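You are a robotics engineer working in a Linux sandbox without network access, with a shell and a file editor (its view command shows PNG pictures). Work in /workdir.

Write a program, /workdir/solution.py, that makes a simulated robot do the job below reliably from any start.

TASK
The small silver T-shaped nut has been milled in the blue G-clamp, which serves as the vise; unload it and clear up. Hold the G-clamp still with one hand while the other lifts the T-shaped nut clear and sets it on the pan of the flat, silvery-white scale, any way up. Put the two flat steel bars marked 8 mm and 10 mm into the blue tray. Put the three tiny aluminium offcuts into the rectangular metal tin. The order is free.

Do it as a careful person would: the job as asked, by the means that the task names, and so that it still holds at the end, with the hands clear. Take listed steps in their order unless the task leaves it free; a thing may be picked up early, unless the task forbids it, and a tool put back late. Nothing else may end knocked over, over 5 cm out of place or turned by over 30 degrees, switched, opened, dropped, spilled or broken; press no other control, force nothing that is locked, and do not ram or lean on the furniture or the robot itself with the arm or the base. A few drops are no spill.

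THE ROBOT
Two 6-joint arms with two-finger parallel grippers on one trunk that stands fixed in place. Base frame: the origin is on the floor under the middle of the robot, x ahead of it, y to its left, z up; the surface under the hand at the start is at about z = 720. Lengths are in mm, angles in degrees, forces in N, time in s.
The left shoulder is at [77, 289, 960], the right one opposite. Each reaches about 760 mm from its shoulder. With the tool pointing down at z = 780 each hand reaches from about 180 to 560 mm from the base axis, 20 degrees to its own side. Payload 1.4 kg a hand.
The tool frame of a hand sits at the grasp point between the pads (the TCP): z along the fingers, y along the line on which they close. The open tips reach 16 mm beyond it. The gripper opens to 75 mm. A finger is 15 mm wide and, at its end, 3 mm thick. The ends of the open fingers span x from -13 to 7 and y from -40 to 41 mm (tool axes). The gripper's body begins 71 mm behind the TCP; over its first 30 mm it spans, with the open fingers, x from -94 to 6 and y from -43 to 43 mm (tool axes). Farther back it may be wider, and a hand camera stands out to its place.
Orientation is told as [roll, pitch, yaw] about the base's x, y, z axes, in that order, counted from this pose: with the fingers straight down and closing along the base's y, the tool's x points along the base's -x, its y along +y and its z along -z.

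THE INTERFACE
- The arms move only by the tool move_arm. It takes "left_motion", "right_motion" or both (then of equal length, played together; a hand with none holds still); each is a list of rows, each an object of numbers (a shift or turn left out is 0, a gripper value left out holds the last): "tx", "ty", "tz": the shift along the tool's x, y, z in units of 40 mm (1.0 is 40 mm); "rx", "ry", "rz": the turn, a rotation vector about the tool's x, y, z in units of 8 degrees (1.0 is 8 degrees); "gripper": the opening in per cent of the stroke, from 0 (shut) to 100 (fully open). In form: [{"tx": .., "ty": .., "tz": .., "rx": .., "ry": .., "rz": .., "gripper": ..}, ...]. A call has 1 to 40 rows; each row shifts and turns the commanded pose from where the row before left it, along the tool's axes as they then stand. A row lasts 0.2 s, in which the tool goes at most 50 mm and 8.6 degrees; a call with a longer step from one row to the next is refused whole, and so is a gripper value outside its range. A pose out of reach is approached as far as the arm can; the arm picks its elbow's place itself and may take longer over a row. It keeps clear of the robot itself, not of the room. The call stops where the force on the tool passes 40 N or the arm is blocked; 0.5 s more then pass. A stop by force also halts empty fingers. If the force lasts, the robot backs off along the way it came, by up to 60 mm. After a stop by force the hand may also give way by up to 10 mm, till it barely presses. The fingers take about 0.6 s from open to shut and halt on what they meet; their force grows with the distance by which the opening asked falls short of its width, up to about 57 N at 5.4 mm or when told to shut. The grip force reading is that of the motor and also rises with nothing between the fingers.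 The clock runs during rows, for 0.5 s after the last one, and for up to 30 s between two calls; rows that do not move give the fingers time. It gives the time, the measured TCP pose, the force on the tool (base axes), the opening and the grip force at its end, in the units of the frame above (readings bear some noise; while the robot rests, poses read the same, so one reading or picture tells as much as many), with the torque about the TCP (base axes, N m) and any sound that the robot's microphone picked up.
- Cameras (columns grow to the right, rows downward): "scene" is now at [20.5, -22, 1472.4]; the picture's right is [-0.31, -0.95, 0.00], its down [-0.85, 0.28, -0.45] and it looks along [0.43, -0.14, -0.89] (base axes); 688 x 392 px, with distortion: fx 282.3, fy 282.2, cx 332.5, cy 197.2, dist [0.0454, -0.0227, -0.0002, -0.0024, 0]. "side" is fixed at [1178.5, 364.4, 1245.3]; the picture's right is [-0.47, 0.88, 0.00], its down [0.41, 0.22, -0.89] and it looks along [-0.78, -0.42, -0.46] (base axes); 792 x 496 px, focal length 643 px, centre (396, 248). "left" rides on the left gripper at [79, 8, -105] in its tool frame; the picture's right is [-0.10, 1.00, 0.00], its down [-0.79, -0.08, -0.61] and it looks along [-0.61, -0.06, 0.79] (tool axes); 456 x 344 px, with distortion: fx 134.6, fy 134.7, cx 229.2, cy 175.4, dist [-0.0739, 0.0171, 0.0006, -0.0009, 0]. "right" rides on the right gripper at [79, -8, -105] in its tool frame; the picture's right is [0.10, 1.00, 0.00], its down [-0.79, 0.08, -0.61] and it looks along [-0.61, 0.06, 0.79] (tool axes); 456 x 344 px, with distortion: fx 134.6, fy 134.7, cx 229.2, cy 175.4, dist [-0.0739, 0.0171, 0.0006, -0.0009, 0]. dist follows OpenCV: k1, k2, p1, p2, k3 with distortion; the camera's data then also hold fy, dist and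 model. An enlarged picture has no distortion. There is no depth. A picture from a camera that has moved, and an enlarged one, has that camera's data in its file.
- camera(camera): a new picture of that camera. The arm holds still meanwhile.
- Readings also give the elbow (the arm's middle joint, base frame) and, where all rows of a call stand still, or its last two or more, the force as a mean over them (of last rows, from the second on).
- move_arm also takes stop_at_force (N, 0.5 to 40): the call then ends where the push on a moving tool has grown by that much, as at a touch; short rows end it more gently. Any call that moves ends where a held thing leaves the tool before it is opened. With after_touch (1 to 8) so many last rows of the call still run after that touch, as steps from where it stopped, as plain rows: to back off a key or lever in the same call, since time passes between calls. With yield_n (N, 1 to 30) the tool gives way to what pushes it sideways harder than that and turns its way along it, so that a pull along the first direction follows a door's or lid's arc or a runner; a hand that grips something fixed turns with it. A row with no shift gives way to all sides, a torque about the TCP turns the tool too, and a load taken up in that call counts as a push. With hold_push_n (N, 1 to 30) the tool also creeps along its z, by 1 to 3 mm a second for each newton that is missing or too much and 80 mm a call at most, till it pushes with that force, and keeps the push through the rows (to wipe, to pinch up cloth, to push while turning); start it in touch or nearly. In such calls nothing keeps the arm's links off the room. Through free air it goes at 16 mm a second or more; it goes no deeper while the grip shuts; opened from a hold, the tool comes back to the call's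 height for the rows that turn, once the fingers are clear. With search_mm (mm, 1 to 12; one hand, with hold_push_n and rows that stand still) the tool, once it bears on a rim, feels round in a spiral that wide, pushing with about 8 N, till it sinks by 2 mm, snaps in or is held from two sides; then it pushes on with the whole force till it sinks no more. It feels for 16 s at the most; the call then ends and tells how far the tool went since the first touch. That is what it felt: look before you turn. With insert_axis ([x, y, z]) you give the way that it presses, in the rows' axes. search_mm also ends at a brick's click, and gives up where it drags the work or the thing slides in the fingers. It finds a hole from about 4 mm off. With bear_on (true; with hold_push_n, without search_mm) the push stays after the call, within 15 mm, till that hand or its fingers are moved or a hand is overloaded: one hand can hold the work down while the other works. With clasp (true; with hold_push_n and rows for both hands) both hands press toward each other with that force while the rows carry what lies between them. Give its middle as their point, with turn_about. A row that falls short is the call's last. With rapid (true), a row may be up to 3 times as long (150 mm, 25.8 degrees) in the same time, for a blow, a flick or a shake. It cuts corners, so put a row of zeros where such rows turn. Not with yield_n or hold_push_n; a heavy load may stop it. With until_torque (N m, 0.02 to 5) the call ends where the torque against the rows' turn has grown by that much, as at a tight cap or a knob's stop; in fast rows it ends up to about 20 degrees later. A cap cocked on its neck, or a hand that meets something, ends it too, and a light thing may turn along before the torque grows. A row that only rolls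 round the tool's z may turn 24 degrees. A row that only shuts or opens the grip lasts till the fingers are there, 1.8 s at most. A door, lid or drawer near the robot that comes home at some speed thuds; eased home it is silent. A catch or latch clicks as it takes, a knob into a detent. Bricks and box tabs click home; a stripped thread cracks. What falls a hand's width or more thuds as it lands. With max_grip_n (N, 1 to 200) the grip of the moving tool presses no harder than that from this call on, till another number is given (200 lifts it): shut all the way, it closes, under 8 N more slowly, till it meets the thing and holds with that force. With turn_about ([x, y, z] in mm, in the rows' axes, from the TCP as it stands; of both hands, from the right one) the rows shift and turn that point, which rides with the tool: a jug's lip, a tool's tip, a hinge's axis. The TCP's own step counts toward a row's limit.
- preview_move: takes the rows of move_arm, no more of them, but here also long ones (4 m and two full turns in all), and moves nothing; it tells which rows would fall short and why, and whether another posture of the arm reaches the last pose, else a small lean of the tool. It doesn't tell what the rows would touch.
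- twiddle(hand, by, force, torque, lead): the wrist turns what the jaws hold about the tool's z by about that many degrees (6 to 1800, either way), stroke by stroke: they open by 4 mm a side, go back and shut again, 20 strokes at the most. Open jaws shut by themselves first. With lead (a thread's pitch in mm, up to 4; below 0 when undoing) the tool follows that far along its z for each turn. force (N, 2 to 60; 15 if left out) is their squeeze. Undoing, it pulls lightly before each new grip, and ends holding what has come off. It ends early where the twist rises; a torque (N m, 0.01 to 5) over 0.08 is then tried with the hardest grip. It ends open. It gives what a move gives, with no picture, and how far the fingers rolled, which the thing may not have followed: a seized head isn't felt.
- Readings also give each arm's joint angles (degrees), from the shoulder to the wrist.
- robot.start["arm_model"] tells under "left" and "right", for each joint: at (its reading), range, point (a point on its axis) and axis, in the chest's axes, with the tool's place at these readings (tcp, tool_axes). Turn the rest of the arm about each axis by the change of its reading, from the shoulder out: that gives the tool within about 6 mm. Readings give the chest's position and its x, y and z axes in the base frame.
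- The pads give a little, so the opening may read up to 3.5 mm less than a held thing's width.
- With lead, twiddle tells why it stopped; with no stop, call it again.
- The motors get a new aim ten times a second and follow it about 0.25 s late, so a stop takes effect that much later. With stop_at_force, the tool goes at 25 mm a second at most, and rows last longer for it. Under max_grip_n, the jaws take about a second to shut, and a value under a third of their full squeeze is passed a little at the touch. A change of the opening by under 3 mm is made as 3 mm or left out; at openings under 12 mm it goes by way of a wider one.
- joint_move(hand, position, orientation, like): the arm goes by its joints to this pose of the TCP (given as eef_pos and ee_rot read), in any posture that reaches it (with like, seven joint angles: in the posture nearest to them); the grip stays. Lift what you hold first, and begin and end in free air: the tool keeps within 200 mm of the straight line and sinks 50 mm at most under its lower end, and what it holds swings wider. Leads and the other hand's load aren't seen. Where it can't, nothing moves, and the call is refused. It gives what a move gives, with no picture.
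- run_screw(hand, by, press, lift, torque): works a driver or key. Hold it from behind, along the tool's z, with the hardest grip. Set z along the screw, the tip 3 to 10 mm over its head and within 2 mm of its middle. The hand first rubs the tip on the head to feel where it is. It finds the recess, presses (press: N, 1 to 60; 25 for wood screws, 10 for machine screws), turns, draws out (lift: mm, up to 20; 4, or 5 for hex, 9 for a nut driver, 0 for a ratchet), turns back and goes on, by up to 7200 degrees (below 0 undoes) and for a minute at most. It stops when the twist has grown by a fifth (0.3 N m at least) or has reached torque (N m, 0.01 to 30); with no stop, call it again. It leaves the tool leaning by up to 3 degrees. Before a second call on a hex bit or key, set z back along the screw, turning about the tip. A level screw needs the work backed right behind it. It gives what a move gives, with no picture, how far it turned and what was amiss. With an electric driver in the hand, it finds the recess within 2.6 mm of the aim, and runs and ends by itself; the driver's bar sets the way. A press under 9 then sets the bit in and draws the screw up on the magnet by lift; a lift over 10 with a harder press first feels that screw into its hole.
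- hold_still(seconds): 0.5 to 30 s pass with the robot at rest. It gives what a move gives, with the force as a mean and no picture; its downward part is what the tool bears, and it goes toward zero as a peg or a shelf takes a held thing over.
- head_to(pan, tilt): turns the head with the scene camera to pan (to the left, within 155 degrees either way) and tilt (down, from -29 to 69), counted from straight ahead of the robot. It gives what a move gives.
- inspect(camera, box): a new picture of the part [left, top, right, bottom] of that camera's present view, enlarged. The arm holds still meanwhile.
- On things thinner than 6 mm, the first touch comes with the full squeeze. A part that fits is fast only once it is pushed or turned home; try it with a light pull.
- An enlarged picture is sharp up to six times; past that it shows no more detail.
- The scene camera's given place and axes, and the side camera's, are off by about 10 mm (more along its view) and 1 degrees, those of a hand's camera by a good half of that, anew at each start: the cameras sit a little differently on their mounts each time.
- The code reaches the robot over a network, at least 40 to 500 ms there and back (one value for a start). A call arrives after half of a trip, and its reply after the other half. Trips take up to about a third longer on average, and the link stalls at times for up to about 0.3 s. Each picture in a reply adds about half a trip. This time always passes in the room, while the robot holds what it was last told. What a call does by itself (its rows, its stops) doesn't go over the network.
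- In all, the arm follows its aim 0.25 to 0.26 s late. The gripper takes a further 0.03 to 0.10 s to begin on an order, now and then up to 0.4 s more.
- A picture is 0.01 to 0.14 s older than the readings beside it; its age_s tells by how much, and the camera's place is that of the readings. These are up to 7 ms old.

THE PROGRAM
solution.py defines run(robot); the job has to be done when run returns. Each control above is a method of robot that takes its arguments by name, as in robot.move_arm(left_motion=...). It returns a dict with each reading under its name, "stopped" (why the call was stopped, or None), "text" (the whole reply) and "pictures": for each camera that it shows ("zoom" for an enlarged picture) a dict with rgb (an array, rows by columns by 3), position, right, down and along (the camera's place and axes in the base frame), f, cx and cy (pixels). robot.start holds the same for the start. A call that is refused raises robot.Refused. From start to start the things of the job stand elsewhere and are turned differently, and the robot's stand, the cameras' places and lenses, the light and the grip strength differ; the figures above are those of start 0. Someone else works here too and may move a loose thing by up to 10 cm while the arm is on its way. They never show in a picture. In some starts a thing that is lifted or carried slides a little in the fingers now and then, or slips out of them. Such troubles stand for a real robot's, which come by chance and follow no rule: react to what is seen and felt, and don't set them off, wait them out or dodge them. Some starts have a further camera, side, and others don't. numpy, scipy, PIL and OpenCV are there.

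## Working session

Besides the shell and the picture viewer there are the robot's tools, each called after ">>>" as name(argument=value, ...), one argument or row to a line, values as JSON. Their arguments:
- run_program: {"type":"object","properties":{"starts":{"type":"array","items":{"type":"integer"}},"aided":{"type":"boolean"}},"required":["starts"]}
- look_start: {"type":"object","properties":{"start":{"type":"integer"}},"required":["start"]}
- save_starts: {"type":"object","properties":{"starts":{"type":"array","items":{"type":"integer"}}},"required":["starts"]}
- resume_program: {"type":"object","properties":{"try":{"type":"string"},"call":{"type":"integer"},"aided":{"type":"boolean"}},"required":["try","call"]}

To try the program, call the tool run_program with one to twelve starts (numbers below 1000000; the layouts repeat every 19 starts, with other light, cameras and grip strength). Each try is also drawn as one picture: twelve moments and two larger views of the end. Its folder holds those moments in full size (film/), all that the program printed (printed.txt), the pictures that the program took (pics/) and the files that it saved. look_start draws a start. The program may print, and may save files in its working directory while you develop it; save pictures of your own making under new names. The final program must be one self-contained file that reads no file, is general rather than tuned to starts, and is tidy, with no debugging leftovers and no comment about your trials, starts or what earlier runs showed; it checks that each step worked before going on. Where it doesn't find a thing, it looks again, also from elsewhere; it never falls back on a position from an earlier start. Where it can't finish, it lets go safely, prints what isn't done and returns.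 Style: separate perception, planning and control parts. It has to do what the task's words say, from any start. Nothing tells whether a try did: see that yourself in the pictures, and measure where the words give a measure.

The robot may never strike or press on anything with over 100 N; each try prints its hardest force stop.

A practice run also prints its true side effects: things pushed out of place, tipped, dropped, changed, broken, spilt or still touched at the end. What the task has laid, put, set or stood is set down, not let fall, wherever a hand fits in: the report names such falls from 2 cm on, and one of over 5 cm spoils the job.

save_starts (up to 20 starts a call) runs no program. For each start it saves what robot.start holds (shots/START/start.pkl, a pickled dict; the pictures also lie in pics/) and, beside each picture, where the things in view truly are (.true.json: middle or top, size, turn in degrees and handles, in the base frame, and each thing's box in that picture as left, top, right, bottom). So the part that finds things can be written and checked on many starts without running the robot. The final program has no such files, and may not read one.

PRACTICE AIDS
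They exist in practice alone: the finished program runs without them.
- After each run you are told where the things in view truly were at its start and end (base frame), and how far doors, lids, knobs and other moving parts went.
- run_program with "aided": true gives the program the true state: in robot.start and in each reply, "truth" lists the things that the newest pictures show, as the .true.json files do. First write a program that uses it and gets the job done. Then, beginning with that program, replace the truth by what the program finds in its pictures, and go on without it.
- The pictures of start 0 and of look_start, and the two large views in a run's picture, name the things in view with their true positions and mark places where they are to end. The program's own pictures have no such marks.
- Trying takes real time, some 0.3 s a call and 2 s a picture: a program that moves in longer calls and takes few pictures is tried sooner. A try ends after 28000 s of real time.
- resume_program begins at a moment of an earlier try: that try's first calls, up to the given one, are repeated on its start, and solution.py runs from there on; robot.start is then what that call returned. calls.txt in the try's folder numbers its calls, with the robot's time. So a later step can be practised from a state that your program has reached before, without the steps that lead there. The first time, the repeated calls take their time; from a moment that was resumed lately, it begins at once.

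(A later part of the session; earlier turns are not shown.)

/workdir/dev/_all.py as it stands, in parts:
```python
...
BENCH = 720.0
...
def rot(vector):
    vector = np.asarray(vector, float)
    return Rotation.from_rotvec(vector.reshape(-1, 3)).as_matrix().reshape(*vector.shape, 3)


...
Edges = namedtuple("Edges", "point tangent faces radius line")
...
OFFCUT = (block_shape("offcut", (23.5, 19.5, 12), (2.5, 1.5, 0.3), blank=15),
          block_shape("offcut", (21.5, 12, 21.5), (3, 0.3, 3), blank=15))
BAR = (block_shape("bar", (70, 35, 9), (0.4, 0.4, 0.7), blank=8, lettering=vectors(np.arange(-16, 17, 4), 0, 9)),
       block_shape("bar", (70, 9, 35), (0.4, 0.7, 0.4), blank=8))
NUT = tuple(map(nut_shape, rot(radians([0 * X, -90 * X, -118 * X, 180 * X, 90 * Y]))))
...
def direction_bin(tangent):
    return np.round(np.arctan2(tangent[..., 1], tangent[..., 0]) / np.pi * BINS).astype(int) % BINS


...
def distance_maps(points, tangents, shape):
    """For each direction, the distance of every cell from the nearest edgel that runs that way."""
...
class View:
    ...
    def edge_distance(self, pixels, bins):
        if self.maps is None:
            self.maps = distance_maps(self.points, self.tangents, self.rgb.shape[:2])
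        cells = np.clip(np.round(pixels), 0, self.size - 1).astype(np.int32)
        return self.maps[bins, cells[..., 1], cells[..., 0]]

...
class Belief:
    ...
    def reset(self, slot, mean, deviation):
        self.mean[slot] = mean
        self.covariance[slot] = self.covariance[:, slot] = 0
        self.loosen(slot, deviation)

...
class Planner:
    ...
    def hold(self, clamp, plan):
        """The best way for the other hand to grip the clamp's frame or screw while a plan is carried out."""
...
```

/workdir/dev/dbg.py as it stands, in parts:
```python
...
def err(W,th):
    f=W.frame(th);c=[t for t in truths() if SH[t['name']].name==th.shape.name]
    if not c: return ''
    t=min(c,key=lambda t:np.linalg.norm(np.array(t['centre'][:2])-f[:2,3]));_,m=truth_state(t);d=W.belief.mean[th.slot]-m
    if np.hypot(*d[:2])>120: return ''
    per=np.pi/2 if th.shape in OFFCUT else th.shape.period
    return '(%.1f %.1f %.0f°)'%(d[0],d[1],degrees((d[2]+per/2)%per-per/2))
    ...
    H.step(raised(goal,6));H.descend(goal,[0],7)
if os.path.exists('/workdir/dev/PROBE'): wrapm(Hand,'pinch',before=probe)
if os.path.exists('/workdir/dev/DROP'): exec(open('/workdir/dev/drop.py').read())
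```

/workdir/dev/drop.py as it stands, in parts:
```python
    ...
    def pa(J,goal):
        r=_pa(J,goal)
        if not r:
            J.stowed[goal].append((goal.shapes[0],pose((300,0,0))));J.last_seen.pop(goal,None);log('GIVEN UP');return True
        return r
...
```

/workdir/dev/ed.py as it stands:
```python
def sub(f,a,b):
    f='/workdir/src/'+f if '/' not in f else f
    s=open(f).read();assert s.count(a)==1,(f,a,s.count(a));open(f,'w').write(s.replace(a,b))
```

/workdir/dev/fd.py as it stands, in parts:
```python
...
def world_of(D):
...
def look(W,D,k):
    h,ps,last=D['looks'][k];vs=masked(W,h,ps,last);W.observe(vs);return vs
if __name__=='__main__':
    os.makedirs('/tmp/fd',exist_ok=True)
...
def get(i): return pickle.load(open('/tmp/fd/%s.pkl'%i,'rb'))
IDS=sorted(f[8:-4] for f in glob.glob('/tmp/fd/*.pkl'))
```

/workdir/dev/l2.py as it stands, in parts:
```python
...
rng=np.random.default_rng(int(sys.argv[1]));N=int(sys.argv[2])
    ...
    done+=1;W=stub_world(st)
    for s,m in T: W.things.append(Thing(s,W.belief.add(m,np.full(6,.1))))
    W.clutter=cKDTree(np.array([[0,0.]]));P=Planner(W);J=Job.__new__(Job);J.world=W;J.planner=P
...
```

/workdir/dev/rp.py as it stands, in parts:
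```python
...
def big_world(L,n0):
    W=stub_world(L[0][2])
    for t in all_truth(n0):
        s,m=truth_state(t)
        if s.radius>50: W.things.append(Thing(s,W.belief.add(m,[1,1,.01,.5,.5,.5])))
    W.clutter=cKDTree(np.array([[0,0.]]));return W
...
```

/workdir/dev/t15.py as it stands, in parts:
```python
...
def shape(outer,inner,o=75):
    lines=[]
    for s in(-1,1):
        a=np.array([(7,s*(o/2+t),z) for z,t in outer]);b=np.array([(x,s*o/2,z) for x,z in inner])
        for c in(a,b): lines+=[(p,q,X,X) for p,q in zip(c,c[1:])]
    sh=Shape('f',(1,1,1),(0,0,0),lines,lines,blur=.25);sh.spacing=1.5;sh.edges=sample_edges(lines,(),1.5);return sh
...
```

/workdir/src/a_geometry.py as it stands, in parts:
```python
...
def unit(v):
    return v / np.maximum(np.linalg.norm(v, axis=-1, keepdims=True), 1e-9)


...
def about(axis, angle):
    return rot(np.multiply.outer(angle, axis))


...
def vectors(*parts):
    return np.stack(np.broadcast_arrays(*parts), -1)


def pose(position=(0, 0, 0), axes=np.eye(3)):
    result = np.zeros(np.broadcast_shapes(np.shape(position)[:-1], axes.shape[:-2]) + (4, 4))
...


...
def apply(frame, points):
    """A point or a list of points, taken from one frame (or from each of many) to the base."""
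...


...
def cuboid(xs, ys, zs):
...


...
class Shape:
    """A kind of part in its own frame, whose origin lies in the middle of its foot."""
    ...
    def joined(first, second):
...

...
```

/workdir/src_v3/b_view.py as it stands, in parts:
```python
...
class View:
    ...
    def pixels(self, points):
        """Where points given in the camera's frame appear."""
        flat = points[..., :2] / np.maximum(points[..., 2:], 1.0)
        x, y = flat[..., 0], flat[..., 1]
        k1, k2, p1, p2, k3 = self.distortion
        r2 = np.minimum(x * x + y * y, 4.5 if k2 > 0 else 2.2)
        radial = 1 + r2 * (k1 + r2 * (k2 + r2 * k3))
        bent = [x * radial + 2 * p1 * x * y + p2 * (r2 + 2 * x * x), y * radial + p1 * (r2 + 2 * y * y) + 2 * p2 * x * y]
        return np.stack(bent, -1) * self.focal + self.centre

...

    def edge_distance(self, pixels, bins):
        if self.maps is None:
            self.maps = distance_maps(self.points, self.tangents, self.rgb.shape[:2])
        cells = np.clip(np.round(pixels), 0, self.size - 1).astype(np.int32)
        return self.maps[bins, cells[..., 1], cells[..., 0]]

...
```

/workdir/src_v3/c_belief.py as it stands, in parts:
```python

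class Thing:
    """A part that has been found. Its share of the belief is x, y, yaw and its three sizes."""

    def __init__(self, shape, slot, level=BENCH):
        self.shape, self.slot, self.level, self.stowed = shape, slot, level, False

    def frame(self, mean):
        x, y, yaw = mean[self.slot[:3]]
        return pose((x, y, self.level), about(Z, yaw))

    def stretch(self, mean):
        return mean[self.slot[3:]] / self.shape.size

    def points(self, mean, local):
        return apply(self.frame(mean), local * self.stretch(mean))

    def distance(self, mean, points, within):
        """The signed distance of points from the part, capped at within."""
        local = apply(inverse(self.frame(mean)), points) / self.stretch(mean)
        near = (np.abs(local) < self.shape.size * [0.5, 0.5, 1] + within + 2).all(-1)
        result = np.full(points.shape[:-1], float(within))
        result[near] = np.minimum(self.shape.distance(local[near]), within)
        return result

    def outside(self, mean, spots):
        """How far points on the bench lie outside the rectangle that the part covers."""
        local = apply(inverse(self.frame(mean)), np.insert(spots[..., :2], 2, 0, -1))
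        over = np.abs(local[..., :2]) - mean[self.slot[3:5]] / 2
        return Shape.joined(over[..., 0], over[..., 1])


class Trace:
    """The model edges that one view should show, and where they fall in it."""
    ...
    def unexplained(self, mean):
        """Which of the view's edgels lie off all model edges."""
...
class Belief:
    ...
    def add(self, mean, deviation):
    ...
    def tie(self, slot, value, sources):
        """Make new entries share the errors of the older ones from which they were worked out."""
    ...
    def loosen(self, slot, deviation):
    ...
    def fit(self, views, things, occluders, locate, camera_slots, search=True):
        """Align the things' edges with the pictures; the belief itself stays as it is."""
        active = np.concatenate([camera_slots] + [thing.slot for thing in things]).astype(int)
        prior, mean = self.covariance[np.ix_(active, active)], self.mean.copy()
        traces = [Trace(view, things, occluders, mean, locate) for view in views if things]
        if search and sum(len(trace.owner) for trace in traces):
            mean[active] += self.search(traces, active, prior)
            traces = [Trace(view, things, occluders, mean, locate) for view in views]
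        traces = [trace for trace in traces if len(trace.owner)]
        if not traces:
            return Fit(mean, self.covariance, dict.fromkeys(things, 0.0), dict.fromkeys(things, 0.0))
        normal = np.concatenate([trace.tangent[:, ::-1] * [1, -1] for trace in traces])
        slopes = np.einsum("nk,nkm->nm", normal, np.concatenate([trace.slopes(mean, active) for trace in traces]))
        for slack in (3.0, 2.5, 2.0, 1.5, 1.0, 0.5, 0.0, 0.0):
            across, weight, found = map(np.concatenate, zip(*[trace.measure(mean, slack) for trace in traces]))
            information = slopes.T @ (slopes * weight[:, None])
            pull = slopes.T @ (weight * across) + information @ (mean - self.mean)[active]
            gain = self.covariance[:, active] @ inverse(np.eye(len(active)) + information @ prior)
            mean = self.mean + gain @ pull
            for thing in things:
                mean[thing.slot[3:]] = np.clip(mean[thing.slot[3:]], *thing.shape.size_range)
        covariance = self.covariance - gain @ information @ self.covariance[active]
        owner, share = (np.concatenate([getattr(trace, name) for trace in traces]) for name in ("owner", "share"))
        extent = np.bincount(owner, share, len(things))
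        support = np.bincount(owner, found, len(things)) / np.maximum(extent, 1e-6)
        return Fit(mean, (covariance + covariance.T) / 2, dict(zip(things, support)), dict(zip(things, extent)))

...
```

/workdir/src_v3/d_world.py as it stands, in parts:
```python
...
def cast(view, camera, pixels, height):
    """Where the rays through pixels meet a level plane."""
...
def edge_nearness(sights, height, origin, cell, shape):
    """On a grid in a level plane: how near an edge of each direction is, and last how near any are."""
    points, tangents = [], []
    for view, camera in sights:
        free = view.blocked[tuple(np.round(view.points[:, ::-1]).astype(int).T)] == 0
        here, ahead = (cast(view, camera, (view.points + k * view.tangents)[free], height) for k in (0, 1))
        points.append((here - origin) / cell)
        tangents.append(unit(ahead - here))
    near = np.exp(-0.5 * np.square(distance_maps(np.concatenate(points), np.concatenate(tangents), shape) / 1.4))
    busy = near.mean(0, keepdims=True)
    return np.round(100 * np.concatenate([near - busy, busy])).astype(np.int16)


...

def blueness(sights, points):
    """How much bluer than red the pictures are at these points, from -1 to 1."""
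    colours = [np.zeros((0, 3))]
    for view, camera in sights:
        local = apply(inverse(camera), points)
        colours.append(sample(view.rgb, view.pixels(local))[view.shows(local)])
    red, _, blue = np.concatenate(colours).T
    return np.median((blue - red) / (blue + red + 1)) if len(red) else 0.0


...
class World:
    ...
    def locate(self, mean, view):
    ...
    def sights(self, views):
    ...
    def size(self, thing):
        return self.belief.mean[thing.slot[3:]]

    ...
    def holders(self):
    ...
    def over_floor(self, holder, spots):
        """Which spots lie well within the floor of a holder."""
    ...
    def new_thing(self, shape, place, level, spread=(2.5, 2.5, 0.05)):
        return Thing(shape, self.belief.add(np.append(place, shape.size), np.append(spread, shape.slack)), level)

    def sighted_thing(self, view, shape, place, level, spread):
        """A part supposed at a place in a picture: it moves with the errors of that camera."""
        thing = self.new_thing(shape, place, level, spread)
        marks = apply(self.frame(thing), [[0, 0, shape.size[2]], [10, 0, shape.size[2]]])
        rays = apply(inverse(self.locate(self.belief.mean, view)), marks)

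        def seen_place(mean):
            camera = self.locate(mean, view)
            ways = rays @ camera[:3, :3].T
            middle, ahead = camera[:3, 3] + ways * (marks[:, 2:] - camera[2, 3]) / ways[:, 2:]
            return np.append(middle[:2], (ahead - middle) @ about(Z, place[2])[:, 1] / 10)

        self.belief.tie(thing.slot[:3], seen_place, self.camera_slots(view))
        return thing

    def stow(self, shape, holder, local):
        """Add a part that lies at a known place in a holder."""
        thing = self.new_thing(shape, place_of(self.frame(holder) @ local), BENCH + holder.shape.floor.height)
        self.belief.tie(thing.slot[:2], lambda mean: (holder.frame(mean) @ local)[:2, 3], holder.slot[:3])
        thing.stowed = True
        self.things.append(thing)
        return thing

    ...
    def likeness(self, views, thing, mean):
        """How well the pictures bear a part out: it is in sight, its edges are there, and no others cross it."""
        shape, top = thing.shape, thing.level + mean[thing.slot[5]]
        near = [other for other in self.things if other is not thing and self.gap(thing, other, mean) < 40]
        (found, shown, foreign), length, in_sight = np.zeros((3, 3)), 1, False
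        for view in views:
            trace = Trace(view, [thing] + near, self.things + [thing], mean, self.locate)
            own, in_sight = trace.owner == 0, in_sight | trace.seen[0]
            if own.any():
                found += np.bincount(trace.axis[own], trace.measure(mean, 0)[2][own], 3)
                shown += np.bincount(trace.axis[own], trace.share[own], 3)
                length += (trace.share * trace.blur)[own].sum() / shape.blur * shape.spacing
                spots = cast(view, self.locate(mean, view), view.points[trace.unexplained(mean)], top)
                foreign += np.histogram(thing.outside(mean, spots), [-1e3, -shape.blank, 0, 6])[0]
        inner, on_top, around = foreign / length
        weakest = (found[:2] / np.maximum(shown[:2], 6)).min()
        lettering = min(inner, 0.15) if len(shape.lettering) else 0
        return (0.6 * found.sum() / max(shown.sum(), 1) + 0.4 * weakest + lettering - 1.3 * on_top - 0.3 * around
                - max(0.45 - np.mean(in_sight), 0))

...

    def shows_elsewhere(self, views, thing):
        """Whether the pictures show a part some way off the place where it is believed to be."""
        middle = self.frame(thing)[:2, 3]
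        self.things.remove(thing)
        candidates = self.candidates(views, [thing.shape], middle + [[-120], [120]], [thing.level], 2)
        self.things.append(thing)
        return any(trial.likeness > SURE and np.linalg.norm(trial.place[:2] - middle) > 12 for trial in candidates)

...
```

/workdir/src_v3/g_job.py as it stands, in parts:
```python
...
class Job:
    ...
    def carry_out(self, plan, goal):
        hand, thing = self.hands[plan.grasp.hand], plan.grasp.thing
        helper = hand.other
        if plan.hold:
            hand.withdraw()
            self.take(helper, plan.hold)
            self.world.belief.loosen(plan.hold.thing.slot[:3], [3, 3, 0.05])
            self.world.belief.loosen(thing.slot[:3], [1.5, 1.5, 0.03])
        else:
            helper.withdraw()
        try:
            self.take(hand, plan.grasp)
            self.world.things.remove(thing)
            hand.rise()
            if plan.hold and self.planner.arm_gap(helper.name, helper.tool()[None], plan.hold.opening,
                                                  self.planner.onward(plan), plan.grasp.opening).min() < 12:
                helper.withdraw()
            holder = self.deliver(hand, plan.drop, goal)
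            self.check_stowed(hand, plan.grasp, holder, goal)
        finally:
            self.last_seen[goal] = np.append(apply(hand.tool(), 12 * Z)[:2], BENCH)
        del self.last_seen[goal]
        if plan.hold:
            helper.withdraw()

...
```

View /tmp/m.png

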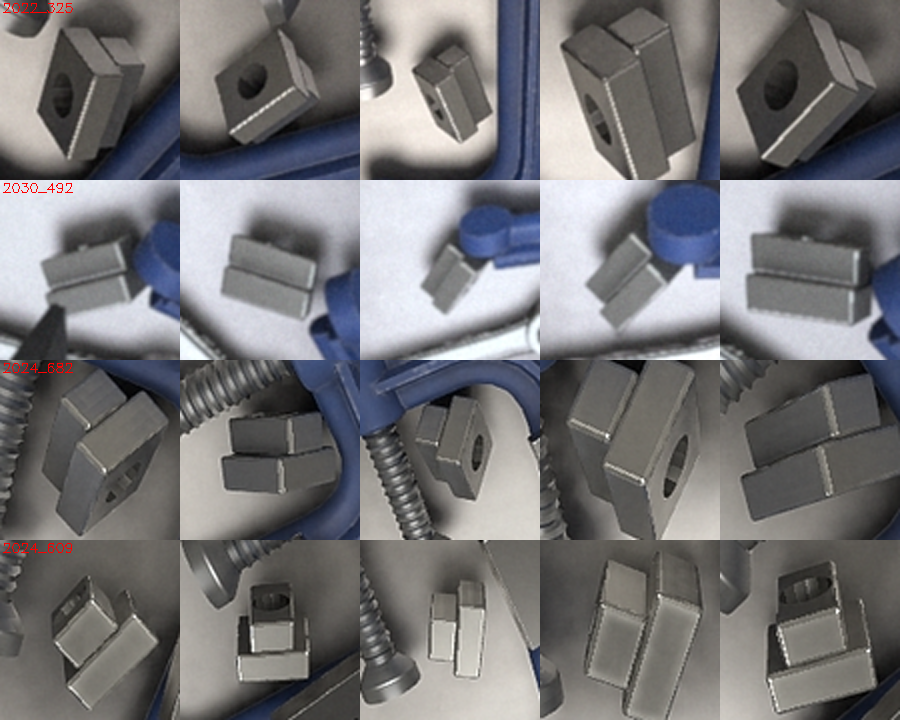

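```bash
cd /workdir; cat > /tmp/e1.py <<'EOF'
import sys; sys.path.insert(0,'/workdir/dev')
from ed import sub
f='c_belief.py'
sub(f,'''    """A part that has been found. Its share of the belief is x, y, yaw and its three sizes."""

    def __init__(self, shape, slot, level=BENCH):
        self.shape, self.slot, self.level, self.stowed = shape, slot, level, False

    def frame(self, mean):
        x, y, yaw = mean[self.slot[:3]]
        return pose((x, y, self.level), about(Z, yaw))

    def stretch(self, mean):
        return mean[self.slot[3:]] / self.shape.size
''','''    """A part that has been found.

    Its share of the belief is its place (x, y, yaw), its three sizes, and how it is propped up: the
    rise of its middle and its tilts about its own x and y, which stay zero for a part that lies flat.
    """

    def __init__(self, shape, slot, level=BENCH):
        self.shape, self.slot, self.level, self.stowed = shape, slot, level, False
        self.place, self.sizes, self.prop = np.split(slot, 3)

    def frame(self, mean):
        return resting_pose(mean[self.place], mean[self.prop], self.level, mean[self.sizes[2]])

    def stretch(self, mean):
        return mean[self.sizes] / self.shape.size
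''')
sub(f,'''        local = apply(inverse(self.frame(mean)), np.insert(spots[..., :2], 2, 0, -1))
        over = np.abs(local[..., :2]) - mean[self.slot[3:5]] / 2
        return Shape.joined(over[..., 0], over[..., 1])
''','''        x, y, yaw = mean[self.place]
        return self.beyond_rim(mean, (spots[..., :2] - (x, y)) @ about(Z, yaw)[:2, :2])

    def beyond_rim(self, mean, local):
        over = np.abs(local) - mean[self.sizes[:2]] / 2
        return Shape.joined(over[..., 0], over[..., 1])
''')
sub(f,'''

class Thing:''','''

def resting_pose(place, prop, level, height):
    """The frame of a part (or of each of many) that is raised and tilted about its middle."""
    axes = about(Z, place[..., 2])
    if prop.any():
        axes = axes @ rot(prop[..., [1, 2, 0]] * [1, 1, 0])
    return pose(vectors(place[..., 0], place[..., 1], level + prop[..., 0] + height / 2) - axes[..., 2] * height / 2, axes)


class Thing:''')
sub(f,'''        prior, mean = self.covariance[np.ix_(active, active)], self.mean.copy()
''','''        active = active[self.covariance[active, active] > 0]
        prior, mean = self.covariance[np.ix_(active, active)], self.mean.copy()
''')
sub(f,'mean[thing.slot[3:]] = np.clip(mean[thing.slot[3:]], *thing.shape.size_range)','mean[thing.sizes] = np.clip(mean[thing.sizes], *thing.shape.size_range)')
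f='d_world.py'
sub(f,'return self.belief.mean[thing.slot[3:]]','return self.belief.mean[thing.sizes]')
sub(f,'''        return Thing(shape, self.belief.add(np.append(place, shape.size), np.append(spread, shape.slack)), level)''',
'''        return Thing(shape, self.belief.add([*place, *shape.size, 0, 0, 0], [*spread, *shape.slack, 0, 0, 0]), level)''')
sub(f,'self.belief.tie(thing.slot[:3], seen_place','self.belief.tie(thing.place, seen_place')
sub(f,'self.belief.tie(thing.slot[:2], lambda mean: (holder.frame(mean) @ local)[:2, 3], holder.slot[:3])','self.belief.tie(thing.place[:2], lambda mean: (holder.frame(mean) @ local)[:2, 3], holder.place)')
sub(f,'''        shape, top = thing.shape, thing.level + mean[thing.slot[5]]
''','''        shape, top = thing.shape, mean[thing.sizes[2]]
''')
sub(f,'''                spots = cast(view, self.locate(mean, view), view.points[trace.unexplained(mean)], top)
                foreign += np.histogram(thing.outside(mean, spots), [-1e3, -shape.blank, 0, 6])[0]''','''                camera = inverse(thing.frame(mean)) @ self.locate(mean, view)
                spots = cast(view, camera, view.points[trace.unexplained(mean)], top)
                foreign += np.histogram(thing.beyond_rim(mean, spots), [-1e3, -shape.blank, 0, 6])[0]''')
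f='g_job.py'
sub(f,'plan.hold.thing.slot[:3]','plan.hold.thing.place')
sub(f,'loosen(thing.slot[:3]','loosen(thing.place')
sub('dev/dbg.py',"d=W.belief.mean[th.slot]-m","d=W.belief.mean[th.slot[:6]]-m")
sub('dev/lib.py',"W.things.append(Thing(s,W.belief.add(m,np.full(6,.1))))","W.things.append(Thing(s,W.belief.add([*m,0,0,0],[.1]*6+[0]*3)))")
sub('dev/l2.py',"W.things.append(Thing(s,W.belief.add(m,np.full(6,.1))))","W.things.append(Thing(s,W.belief.add([*m,0,0,0],[.1]*6+[0]*3)))")
sub('dev/rp.py',"W.belief.add(m,[1,1,.01,.5,.5,.5])","W.belief.add([*m,0,0,0],[1,1,.01,.5,.5,.5,0,0,0])")
EOF
python3 /tmp/e1.py
cat > dev/f1.py <<'EOF'
from fd import *
def edge_score(edges,frames,sights,reach):
    total=0
    for view,camera in sights:
        local=(inverse(camera)@frames).astype(np.float32);R=local[:,:3,:3].swapaxes(1,2)
        points=edges.point.astype(np.float32)@R+local[:,None,:3,3];ahead=edges.tangent.astype(np.float32)@R
        eye=-np.einsum('nij,nj->ni',R,local[:,:3,3]);eye=unit(eye)
        facing=(eye@edges.faces.reshape(-1,3).T.astype(np.float32)).reshape(len(eye),-1,2).max(2)>0.1
        flat=points[...,:2]/points[...,2:];step=ahead[...,:2]-flat*ahead[...,2:]
        d=view.edge_distance(flat*view.focal.astype(np.float32)+view.centre.astype(np.float32),direction_bin(step))
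        scale=view.focal[0]/local[:,2:3,3]
        total=total+(np.exp(-.5*np.square(d/(reach*scale)))*facing).sum(1)/facing.sum(1)
    return total/len(sights)
def match_fallen(shape,sights,point,rng,count=40000,npts=50):
    corners=cuboid(*[(-s/2,s/2) for s in shape.size])
    def frames(t):
        prop=t[:,3:].copy();F=resting_pose(t[:,:3],prop*[0,1,1],0,shape.size[2])
        prop[:,0]=np.maximum(prop[:,0],0)-apply(F,shape.edges.point[::7])[...,2].min(1)
        return resting_pose(t[:,:3],prop,BENCH,shape.size[2]),prop
    t=np.column_stack([rng.normal(point[:2],40,(count,2)),rng.uniform(0,2*np.pi,count),rng.normal(-5,14,count),rng.normal(0,.25,(count,2))*(rng.random((count,1))<.7)])
    n=len(shape.edges.point)
    for k,reach in enumerate(np.geomspace(2.5,.7,7)):
        sel=rng.permutation(n)[:npts*(1+k)];E=Edges(*[c[sel] for c in shape.edges])
        F,prop=frames(t)
        s=np.concatenate([edge_score(E,F[i:i+2000],sights,reach) for i in range(0,len(F),2000)])
        o=np.argsort(-s)[:max(len(t)//16,20)];best=t[o];bs=s[o];bp=prop[o]
        sig=reach*np.array([.7,.7,.9/shape.radius,.7,1.2/shape.radius,1.2/shape.radius])
        t=np.concatenate([best,np.repeat(best,8,0)+rng.normal(0,sig,(8*len(best),6))])
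    return bs[0],best[0,:3],bp[0]
def clean(W,v):
    keep=Trace(v,W.things,W.things,W.belief.mean,W.locate).unexplained(W.belief.mean)&(v.blocked[tuple(np.round(v.points[:,::-1]).astype(int).T)]==0)
    v.maps=distance_maps(v.points[keep],v.tangents[keep],v.rgb.shape[:2])
if __name__=='__main__':
  for i in (sys.argv[1:] or IDS):
    D=get(i);W=world_of(D);sights=[];t0=time.time()
    W.things=[t for t in W.things if t.shape.name!=D['name'] or np.linalg.norm(W.frame(t)[:2,3]-D['at'][:2])>15]
    for k in range(3):
        v=look(W,D,k)[1];clean(W,v);sights+=W.sights([v])
    shapes={'nut':NUT,'bar':BAR,'offcut':OFFCUT}[D['name']];rng=np.random.default_rng(0);t1=time.time()
    R=[(match_fallen(s,sights,D['p'],rng),k) for k,s in enumerate(shapes)];R.sort(key=lambda r:-r[0][0])
    print(i,D['name'],'tilt',D['t']['tilt'],'off %d'%np.linalg.norm(D['at'][:2]-D['p'][:2]),' | '.join('#%d %.2f err %.0f z%.0f t%.0f'%(k,s,np.linalg.norm(p[:2]-D['at'][:2]),BENCH+q[0]+shapes[k].size[2]/2-D['at'][2],degrees(np.hypot(*q[1:]))) for (s,p,q),k in R[:3]),'%.0fs'%(time.time()-t1),flush=True)
EOF
cat > dev/par.sh <<'EOF'
#!/bin/bash
# par.sh script args... : split the args over two processes
export OMP_NUM_THREADS=1 OPENBLAS_NUM_THREADS=1
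s=$1; shift; a=(); b=(); i=0
for x in "$@"; do if ((i++%2)); then b+=($x); else a+=($x); fi; done
timeout 570 python3 $s "${a[@]}" > /tmp/pa.txt 2>&1 & timeout 570 python3 $s "${b[@]}" > /tmp/pb.txt 2>&1; wait; cat /tmp/pa.txt /tmp/pb.txt | sort
EOF
chmod +x dev/par.sh; dev/par.sh dev/f1.py $(ls /tmp/fd | sed 's/.pkl//')
```

```text
2022_165 bar tilt 180 off 25 #0 0.58 err 1 z1 t0 | #1 0.36 err 57 z18 t16 9s
2022_215 bar tilt 0 off 9 #0 0.40 err 1 z1 t2 | #1 0.24 err 9 z24 t32 10s
2022_261 bar tilt 0 off 15 #0 0.57 err 2 z1 t0 | #1 0.37 err 6 z15 t31 8s
2022_325 nut tilt 117 off 11 #1 0.53 err 1 z0 t25 | #2 0.52 err 1 z2 t5 | #3 0.49 err 2 z-0 t65 20s
2022_73 offcut tilt 90 off 100 #1 0.45 err 91 z0 t2 | #0 0.33 err 85 z2 t54 7s
2024_185 bar tilt 11 off 24 #0 0.62 err 1 z0 t12 | #1 0.28 err 9 z6 t11 8s
2024_234 bar tilt 0 off 27 #0 0.65 err 1 z1 t0 | #1 0.38 err 16 z18 t9 10s
2024_375 nut tilt 90 off 39 #1 0.49 err 1 z0 t3 | #2 0.47 err 3 z2 t27 | #3 0.47 err 124 z5 t55 21s
2024_477 bar tilt 17 off 5 #0 0.49 err 2 z-1 t14 | #1 0.30 err 5 z7 t29 10s
2024_609 nut tilt 90 off 19 #4 0.56 err 1 z0 t1 | #2 0.38 err 3 z0 t36 | #1 0.37 err 3 z-1 t8 18s
2024_682 nut tilt 110 off 17 #2 0.48 err 2 z1 t42 | #1 0.48 err 1 z-0 t49 | #4 0.47 err 1 z-0 t47 24s
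2024_73 offcut tilt 180 off 96 #0 0.49 err 0 z0 t1 | #1 0.38 err 0 z1 t85 7s
2025_184 bar tilt 26 off 27 #0 0.55 err 1 z-2 t22 | #1 0.30 err 10 z17 t18 8s
2025_236 bar tilt 0 off 37 #0 0.53 err 2 z2 t4 | #1 0.40 err 84 z17 t3 10s
2025_284 bar tilt 24 off 30 #0 0.64 err 1 z1 t23 | #1 0.62 err 45 z-2 t11 7s
2025_373 nut tilt 0 off 26 #0 0.47 err 1 z0 t3 | #1 0.43 err 2 z3 t88 | #4 0.42 err 1 z1 t88 23s
2025_433 nut tilt 0 off 26 #0 0.52 err 1 z0 t2 | #2 0.46 err 1 z3 t56 | #3 0.45 err 0 z1 t8 18s
2025_496 nut tilt 0 off 6 #0 0.54 err 1 z0 t1 | #4 0.49 err 1 z1 t91 | #3 0.45 err 0 z1 t7 14s
2025_73 offcut tilt 180 off 37 #0 0.65 err 1 z1 t4 | #1 0.52 err 1 z0 t91 5s
2027_166 bar tilt 173 off 48 #0 0.57 err 1 z-2 t6 | #1 0.32 err 7 z17 t26 6s
2027_215 bar tilt 163 off 38 #0 0.57 err 2 z0 t19 | #1 0.23 err 77 z14 t22 7s
2027_73 offcut tilt 90 off 31 #1 0.59 err 1 z-0 t1 | #0 0.35 err 6 z3 t11 4s
2028_185 bar tilt 0 off 23 #0 0.68 err 0 z1 t3 | #1 0.33 err 80 z24 t22 6s
2028_234 bar tilt 9 off 30 #0 0.66 err 1 z-1 t7 | #1 0.29 err 12 z16 t19 6s
2028_282 bar tilt 180 off 48 #0 0.68 err 2 z1 t3 | #1 0.38 err 118 z15 t55 6s
2028_331 bar tilt 22 off 6 #0 0.56 err 1 z-1 t21 | #1 0.33 err 84 z0 t13 6s
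2028_417 nut tilt 0 off 4 #0 0.48 err 1 z1 t3 | #3 0.35 err 1 z0 t6 | #4 0.34 err 4 z5 t58 15s
2028_74 offcut tilt 0 off 75 #0 0.51 err 1 z1 t4 | #1 0.41 err 0 z0 t89 4s
2030_186 bar tilt 14 off 8 #0 0.58 err 1 z-0 t17 | #1 0.34 err 95 z-8 t34 6s
2030_237 bar tilt 19 off 21 #0 0.56 err 1 z-2 t16 | #1 0.29 err 6 z17 t39 6s
2030_292 bar tilt 0 off 80 #0 0.56 err 3 z2 t5 | #1 0.36 err 114 z58 t61 6s
2030_342 bar tilt 180 off 38 #0 0.64 err 2 z1 t2 | #1 0.37 err 3 z10 t47 6s
2030_425 nut tilt 90 off 24 #4 0.43 err 1 z0 t1 | #1 0.40 err 98 z-2 t42 | #2 0.40 err 104 z-0 t18 14s
2030_492 nut tilt 117 off 65 #2 0.44 err 3 z2 t3 | #1 0.42 err 2 z0 t31 | #3 0.42 err 1 z0 t59 14s
2030_73 offcut tilt 0 off 57 #0 0.42 err 0 z2 t10 | #1 0.37 err 2 z3 t78 4s
```

```bash
cd /workdir; cat > /tmp/e1.py <<'EOF'
import sys; sys.path.insert(0,'/workdir/dev')
from ed import sub
f='b_view.py'
sub(f,'''    def edge_distance(self, pixels, bins):
        if self.maps is None:
            self.maps = distance_maps(self.points, self.tangents, self.rgb.shape[:2])
''','''    def unblocked(self):
        """Which edgels do not belong to the robot."""
        return self.blocked[tuple(np.round(self.points[:, ::-1]).astype(int).T)] == 0

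    def map_edgels(self, chosen=slice(None)):
        self.maps = distance_maps(self.points[chosen], self.tangents[chosen], self.rgb.shape[:2])

    def edge_distance(self, pixels, bins):
        if self.maps is None:
            self.map_edgels()
''')
sub(f,'''        flat = points[..., :2] / np.maximum(points[..., 2:], 1.0)
        x, y''','''        flat = points[..., :2] / np.maximum(points[..., 2:], 1.0)
        if not self.distortion.any():
            return flat * self.focal + self.centre
        x, y''')
f='d_world.py'
sub(f,'''        free = view.blocked[tuple(np.round(view.points[:, ::-1]).astype(int).T)] == 0
        here, ahead = (cast(view, camera, (view.points + k * view.tangents)[free], height) for k in (0, 1))''',
'''        here, ahead = (cast(view, camera, (view.points + k * view.tangents)[view.unblocked()], height) for k in (0, 1))''')
sub(f,'''def blueness(sights, points):''','''def edge_share(edges, frames, view, camera, reach):
    """For each pose of a part: the share of its edges facing the camera that have an edgel within reach."""
    local = inverse(camera) @ frames
    sight = -unit(np.einsum("nij,ni->nj", local[:, :3, :3], local[:, :3, 3]))
    facing = np.maximum(sight @ edges.faces[:, 0].T, sight @ edges.faces[:, 1].T) > 0.1
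    here, ahead = (view.pixels(apply(local, edges.point + k * edges.tangent)) for k in (0, 1))
    distance = view.edge_distance(here, direction_bin(ahead - here)) * local[:, 2:3, 3] / view.focal[0]
    return (np.exp(-0.5 * np.square(distance / reach)) * facing).sum(1) / np.maximum(facing.sum(1), 1)


def match_fallen(shape, sights, point, random, count=40000):
    """The score, place and prop at which a part that fell near a point best meets the edges seen from several sides."""
    tilts = random.normal(0, 0.25, (count, 2)) * (random.random((count, 1)) < 0.7)
    trials = np.column_stack([random.normal(point[:2], 42, (count, 2)), random.uniform(0, shape.period, count),
                              random.normal(-5, 14, count), tilts])
    for stage, reach in enumerate(np.geomspace(2.5, 0.7, 7), 1):
        chosen = random.permutation(len(shape.edges.point))[:50 * stage]
        edges, (places, props) = Edges(*(column[chosen] for column in shape.edges)), np.split(trials.copy(), 2, 1)
        sunk = apply(resting_pose(places, props * [0, 1, 1], 0, shape.size[2]), edges.point)[..., 2].min(1)
        props[:, 0] = np.maximum(props[:, 0], 0) - sunk
        batches = np.array_split(resting_pose(places, props, BENCH, shape.size[2]), 1 + len(trials) // 1000)
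        scores = np.mean([np.concatenate([edge_share(edges, frames, *sight, reach) for frames in batches])
                          for sight in sights], 0) - 0.08 * np.square(props[:, 1:]).sum(1)
        best = np.argsort(-scores)[:max(len(trials) // 16, 20)]
        jitter = random.normal(0, reach, (8 * len(best), 6)) / [1.4, 1.4, shape.radius, 1.4, shape.radius, shape.radius]
        trials = np.concatenate([trials[best], np.repeat(trials[best], 8, 0) + jitter])
    return scores[best[0]], places[best[0]], props[best[0]]


def blueness(sights, points):''')
sub(f,'''    def shows_elsewhere(self, views, thing):''','''    def strange_sight(self, view):
        """A view with its camera's present pose, cut down to the edgels that no known part explains."""
        trace = Trace(view, self.things, self.things, self.belief.mean, self.locate)
        view.map_edgels(trace.unexplained(self.belief.mean) & view.unblocked())
        return view, self.locate(self.belief.mean, view)

    def find_fallen(self, sights, shapes, point):
        """Yield the parts, in any attitude, that best explain the strange edges round a point."""
        matches = [(*match_fallen(shape, sights, point, self.belief.random), shape) for shape in shapes]
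        for score, place, prop, shape in sorted(matches, key=lambda match: -match[0])[:2]:
            if score > 0.36:
                floor = sum(holder.shape.floor.height for holder in self.holders() if self.over_floor(holder, place[:2]))
                thing = self.new_thing(shape, place, BENCH + floor)
                self.belief.reset(thing.prop, prop - [floor, 0, 0], 0)
                self.things.append(thing)
                yield thing

    def settle(self, thing):
        """Take a part to lie flat if it nearly does."""
        rise, *tilts = self.belief.mean[thing.prop]
        flat = abs(rise) < 3 and np.hypot(*tilts) < radians(5)
        if flat:
            self.belief.reset(thing.prop, 0, 0)
        return flat

    def shows_elsewhere(self, views, thing):''')
EOF
python3 /tmp/e1.py
cat > dev/f2.py <<'EOF'
from fd import *
import copy
def verify(W,D,th):
    out=[];W.belief.loosen(th.prop,[4,.1,.1])
    for k in (3,4):
        vs=look(W,D,k);m=W.belief.mean
        out.append('%.2f(r%.0f t%.0f)'%(W.likeness(vs,th,m),m[th.prop[0]],degrees(np.hypot(*m[th.prop[1:]]))))
    return ' '.join(out)
for i in (sys.argv[1:] or IDS):
    D=get(i);W=world_of(D);sights=[];t0=time.time()
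    W.things=[t for t in W.things if t.shape.name!=D['name'] or np.linalg.norm(W.frame(t)[:2,3]-D['at'][:2])>15]
    for k in range(3): sights.append(W.strange_sight(look(W,D,k)[1]))
    shapes={'nut':NUT,'bar':BAR,'offcut':OFFCUT}[D['name']];line='%s %s tilt %d:'%(i,D['name'],D['t']['tilt'])
    for th in W.find_fallen(sights,shapes,D['p']):
        keep=W.belief.mean.copy(),W.belief.covariance.copy()
        line+=' | #%d err %.0f '%(shapes.index(th.shape),np.linalg.norm(W.belief.mean[th.place[:2]]-D['at'][:2]))+verify(W,D,th)
        W.things.remove(th);W.belief.mean,W.belief.covariance=keep
    # false finds: look for the other kinds, with the fallen part masked by nothing
    other={'nut':BAR,'bar':OFFCUT,'offcut':BAR}[D['name']]
    for th in W.find_fallen(sights,other,D['p']):
        line+=' || FALSE %s#%d '%(th.shape.name,other.index(th.shape))+verify(W,D,th);W.things.remove(th)
    print(line,'%.0fs'%(time.time()-t0),flush=True)
EOF
dev/par.sh dev/f2.py $(ls /tmp/fd | sed 's/.pkl//')
```

```text
2022_165 bar tilt 180: | #0 err 1 0.66(r-2 t2) 0.68(r-1 t2) || FALSE offcut#1 0.24(r4 t30) -2.39(r2 t32) 14s
2022_215 bar tilt 0: | #0 err 0 0.58(r0 t3) 0.86(r0 t2) 13s
2022_261 bar tilt 0: | #0 err 2 0.87(r-2 t4) 0.75(r-1 t3) || FALSE offcut#0 0.07(r1 t5) 0.12(r-3 t3) || FALSE offcut#1 -0.03(r6 t17) 0.04(r4 t28) 14s
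2022_325 nut tilt 117: | #2 err 1 0.80(r-2 t3) 0.78(r-0 t3) | #1 err 2 0.83(r-3 t26) 0.80(r-1 t25) 24s
2022_73 offcut tilt 90: | #1 err 91 0.87(r0 t1) 0.83(r1 t1) || FALSE bar#1 -0.78(r6 t11) 0.12(r-2 t8) 14s
2024_185 bar tilt 11: | #0 err 1 0.67(r7 t11) 0.86(r8 t11) || FALSE offcut#0 -0.67(r11 t11) 0.18(r10 t8) 14s
2024_234 bar tilt 0: | #0 err 1 0.75(r-0 t0) 0.96(r-1 t2) | #1 err 4 0.46(r2 t38) 0.46(r2 t38) || FALSE offcut#0 -1.18(r2 t12) -0.68(r0 t16) || FALSE offcut#1 -0.55(r0 t12) -0.47(r0 t12) 16s
2024_375 nut tilt 90: | #1 err 1 0.81(r-5 t2) 0.83(r-2 t2) | #2 err 3 0.79(r-4 t26) 0.82(r-1 t27) || FALSE bar#1 -0.34(r3 t34) 0.19(r1 t35) 24s
2024_477 bar tilt 17: | #0 err 2 0.87(r8 t16) 0.98(r10 t17) || FALSE offcut#0 -0.24(r3 t13) -0.53(r3 t16) || FALSE offcut#1 0.59(r2 t24) 0.12(r2 t25) 14s
2024_609 nut tilt 90: | #4 err 0 0.78(r-5 t2) 0.84(r-1 t1) | #1 err 4 0.51(r1 t1) 0.25(r1 t1) || FALSE bar#0 -0.05(r5 t8) 0.97(r7 t9) 26s
2024_682 nut tilt 110: | #1 err 1 0.86(r1 t48) 0.96(r5 t49) | #2 err 2 0.86(r1 t42) 0.93(r5 t43) || FALSE bar#0 0.84(r2 t1) 0.98(r3 t2) 28s
2024_73 offcut tilt 180: | #0 err 1 0.69(r1 t7) 0.79(r-0 t3) 15s
2025_184 bar tilt 26: | #0 err 2 1.02(r16 t26) 1.00(r15 t26) || FALSE offcut#0 -0.00(r8 t11) -0.82(r9 t17) || FALSE offcut#1 0.11(r5 t30) 0.19(r8 t31) 16s
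2025_236 bar tilt 0: | #0 err 2 0.69(r0 t3) 0.85(r0 t2) | #1 err 89 -0.23(r2 t7) -1.11(r2 t6) || FALSE offcut#0 -0.19(r5 t20) 0.26(r3 t27) 16s
2025_284 bar tilt 24: | #0 err 1 1.00(r15 t23) 1.04(r16 t24) | #1 err 47 0.18(r2 t14) -2.21(r-8 t15) || FALSE offcut#0 0.37(r18 t26) 0.41(r21 t25) 16s
2025_373 nut tilt 0: | #0 err 1 0.69(r-2 t1) 0.84(r-1 t1) || FALSE bar#0 0.72(r14 t26) 0.72(r13 t26) 28s
2025_433 nut tilt 0: | #0 err 2 0.81(r-1 t2) 0.72(r-0 t1) | #3 err 1 0.57(r-2 t13) 0.47(r-2 t9) || FALSE bar#0 0.93(r15 t24) 0.55(r15 t24) || FALSE bar#1 -0.06(r-0 t41) -1.04(r-2 t41) 30s
2025_496 nut tilt 0: | #0 err 1 0.76(r-2 t1) 0.71(r-2 t1) | #3 err 0 0.67(r-2 t1) 0.48(r-1 t1) || FALSE bar#0 0.99(r16 t25) 0.76(r15 t24) || FALSE bar#1 -0.76(r2 t14) -0.65(r2 t14) 35s
2025_73 offcut tilt 180: | #0 err 2 0.73(r0 t4) 0.90(r-0 t2) 17s
2027_166 bar tilt 173: | #0 err 1 0.89(r4 t7) 0.71(r4 t6) 18s
2027_215 bar tilt 163: | #0 err 2 0.86(r9 t16) 0.86(r11 t17) || FALSE offcut#0 0.46(r16 t8) 0.38(r14 t9) 19s
2027_73 offcut tilt 90: | #1 err 1 0.95(r-1 t1) 0.89(r-1 t2) 17s
2028_185 bar tilt 0: | #0 err 1 0.66(r-0 t3) 0.70(r-1 t2) || FALSE offcut#0 -0.35(r2 t3) -0.03(r-2 t4) 18s
2028_234 bar tilt 9: | #0 err 0 0.91(r6 t10) 0.90(r6 t9) || FALSE offcut#0 0.22(r0 t6) 0.00(r0 t7) 20s
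2028_282 bar tilt 180: | #0 err 2 0.84(r0 t2) 0.78(r-0 t2) || FALSE offcut#0 0.36(r1 t3) 0.36(r-3 t2) 17s
2028_331 bar tilt 22: | #0 err 1 0.82(r13 t21) 0.80(r13 t22) || FALSE offcut#0 0.19(r2 t14) -0.81(r-0 t15) || FALSE offcut#1 -0.23(r2 t19) 0.08(r-2 t17) 16s
2028_417 nut tilt 0: | #0 err 1 0.86(r-2 t2) 0.67(r-1 t1) 30s
2028_74 offcut tilt 0: | #0 err 1 0.86(r0 t1) 0.83(r2 t0) || FALSE bar#1 -1.06(r-4 t28) -0.65(r-4 t28) 15s
2030_186 bar tilt 14: | #0 err 1 0.98(r26 t15) 0.85(r27 t16) 18s
2030_237 bar tilt 19: | #0 err 2 0.98(r12 t19) 1.01(r11 t20) || FALSE offcut#0 0.25(r3 t17) -0.01(r2 t17) || FALSE offcut#1 0.08(r-0 t15) 0.01(r-0 t17) 20s
2030_292 bar tilt 0: | #0 err 3 0.72(r0 t3) 0.80(r2 t4) || FALSE offcut#0 -1.17(r1 t5) 0.14(r-3 t6) 16s
2030_342 bar tilt 180: | #0 err 2 0.73(r1 t0) 0.93(r-2 t1) || FALSE offcut#0 0.41(r1 t2) 0.49(r-3 t3) 17s
2030_425 nut tilt 90: | #4 err 1 0.76(r-3 t4) 0.60(r-0 t2) | #2 err 100 0.15(r-1 t15) 0.19(r-2 t15) 27s
2030_492 nut tilt 117: | #2 err 2 0.68(r-2 t2) 0.60(r-2 t2) | #1 err 2 0.71(r-3 t28) 0.64(r-3 t28) 30s
2030_73 offcut tilt 0: | #0 err 0 0.76(r1 t5) 0.81(r-1 t5) 17s
```

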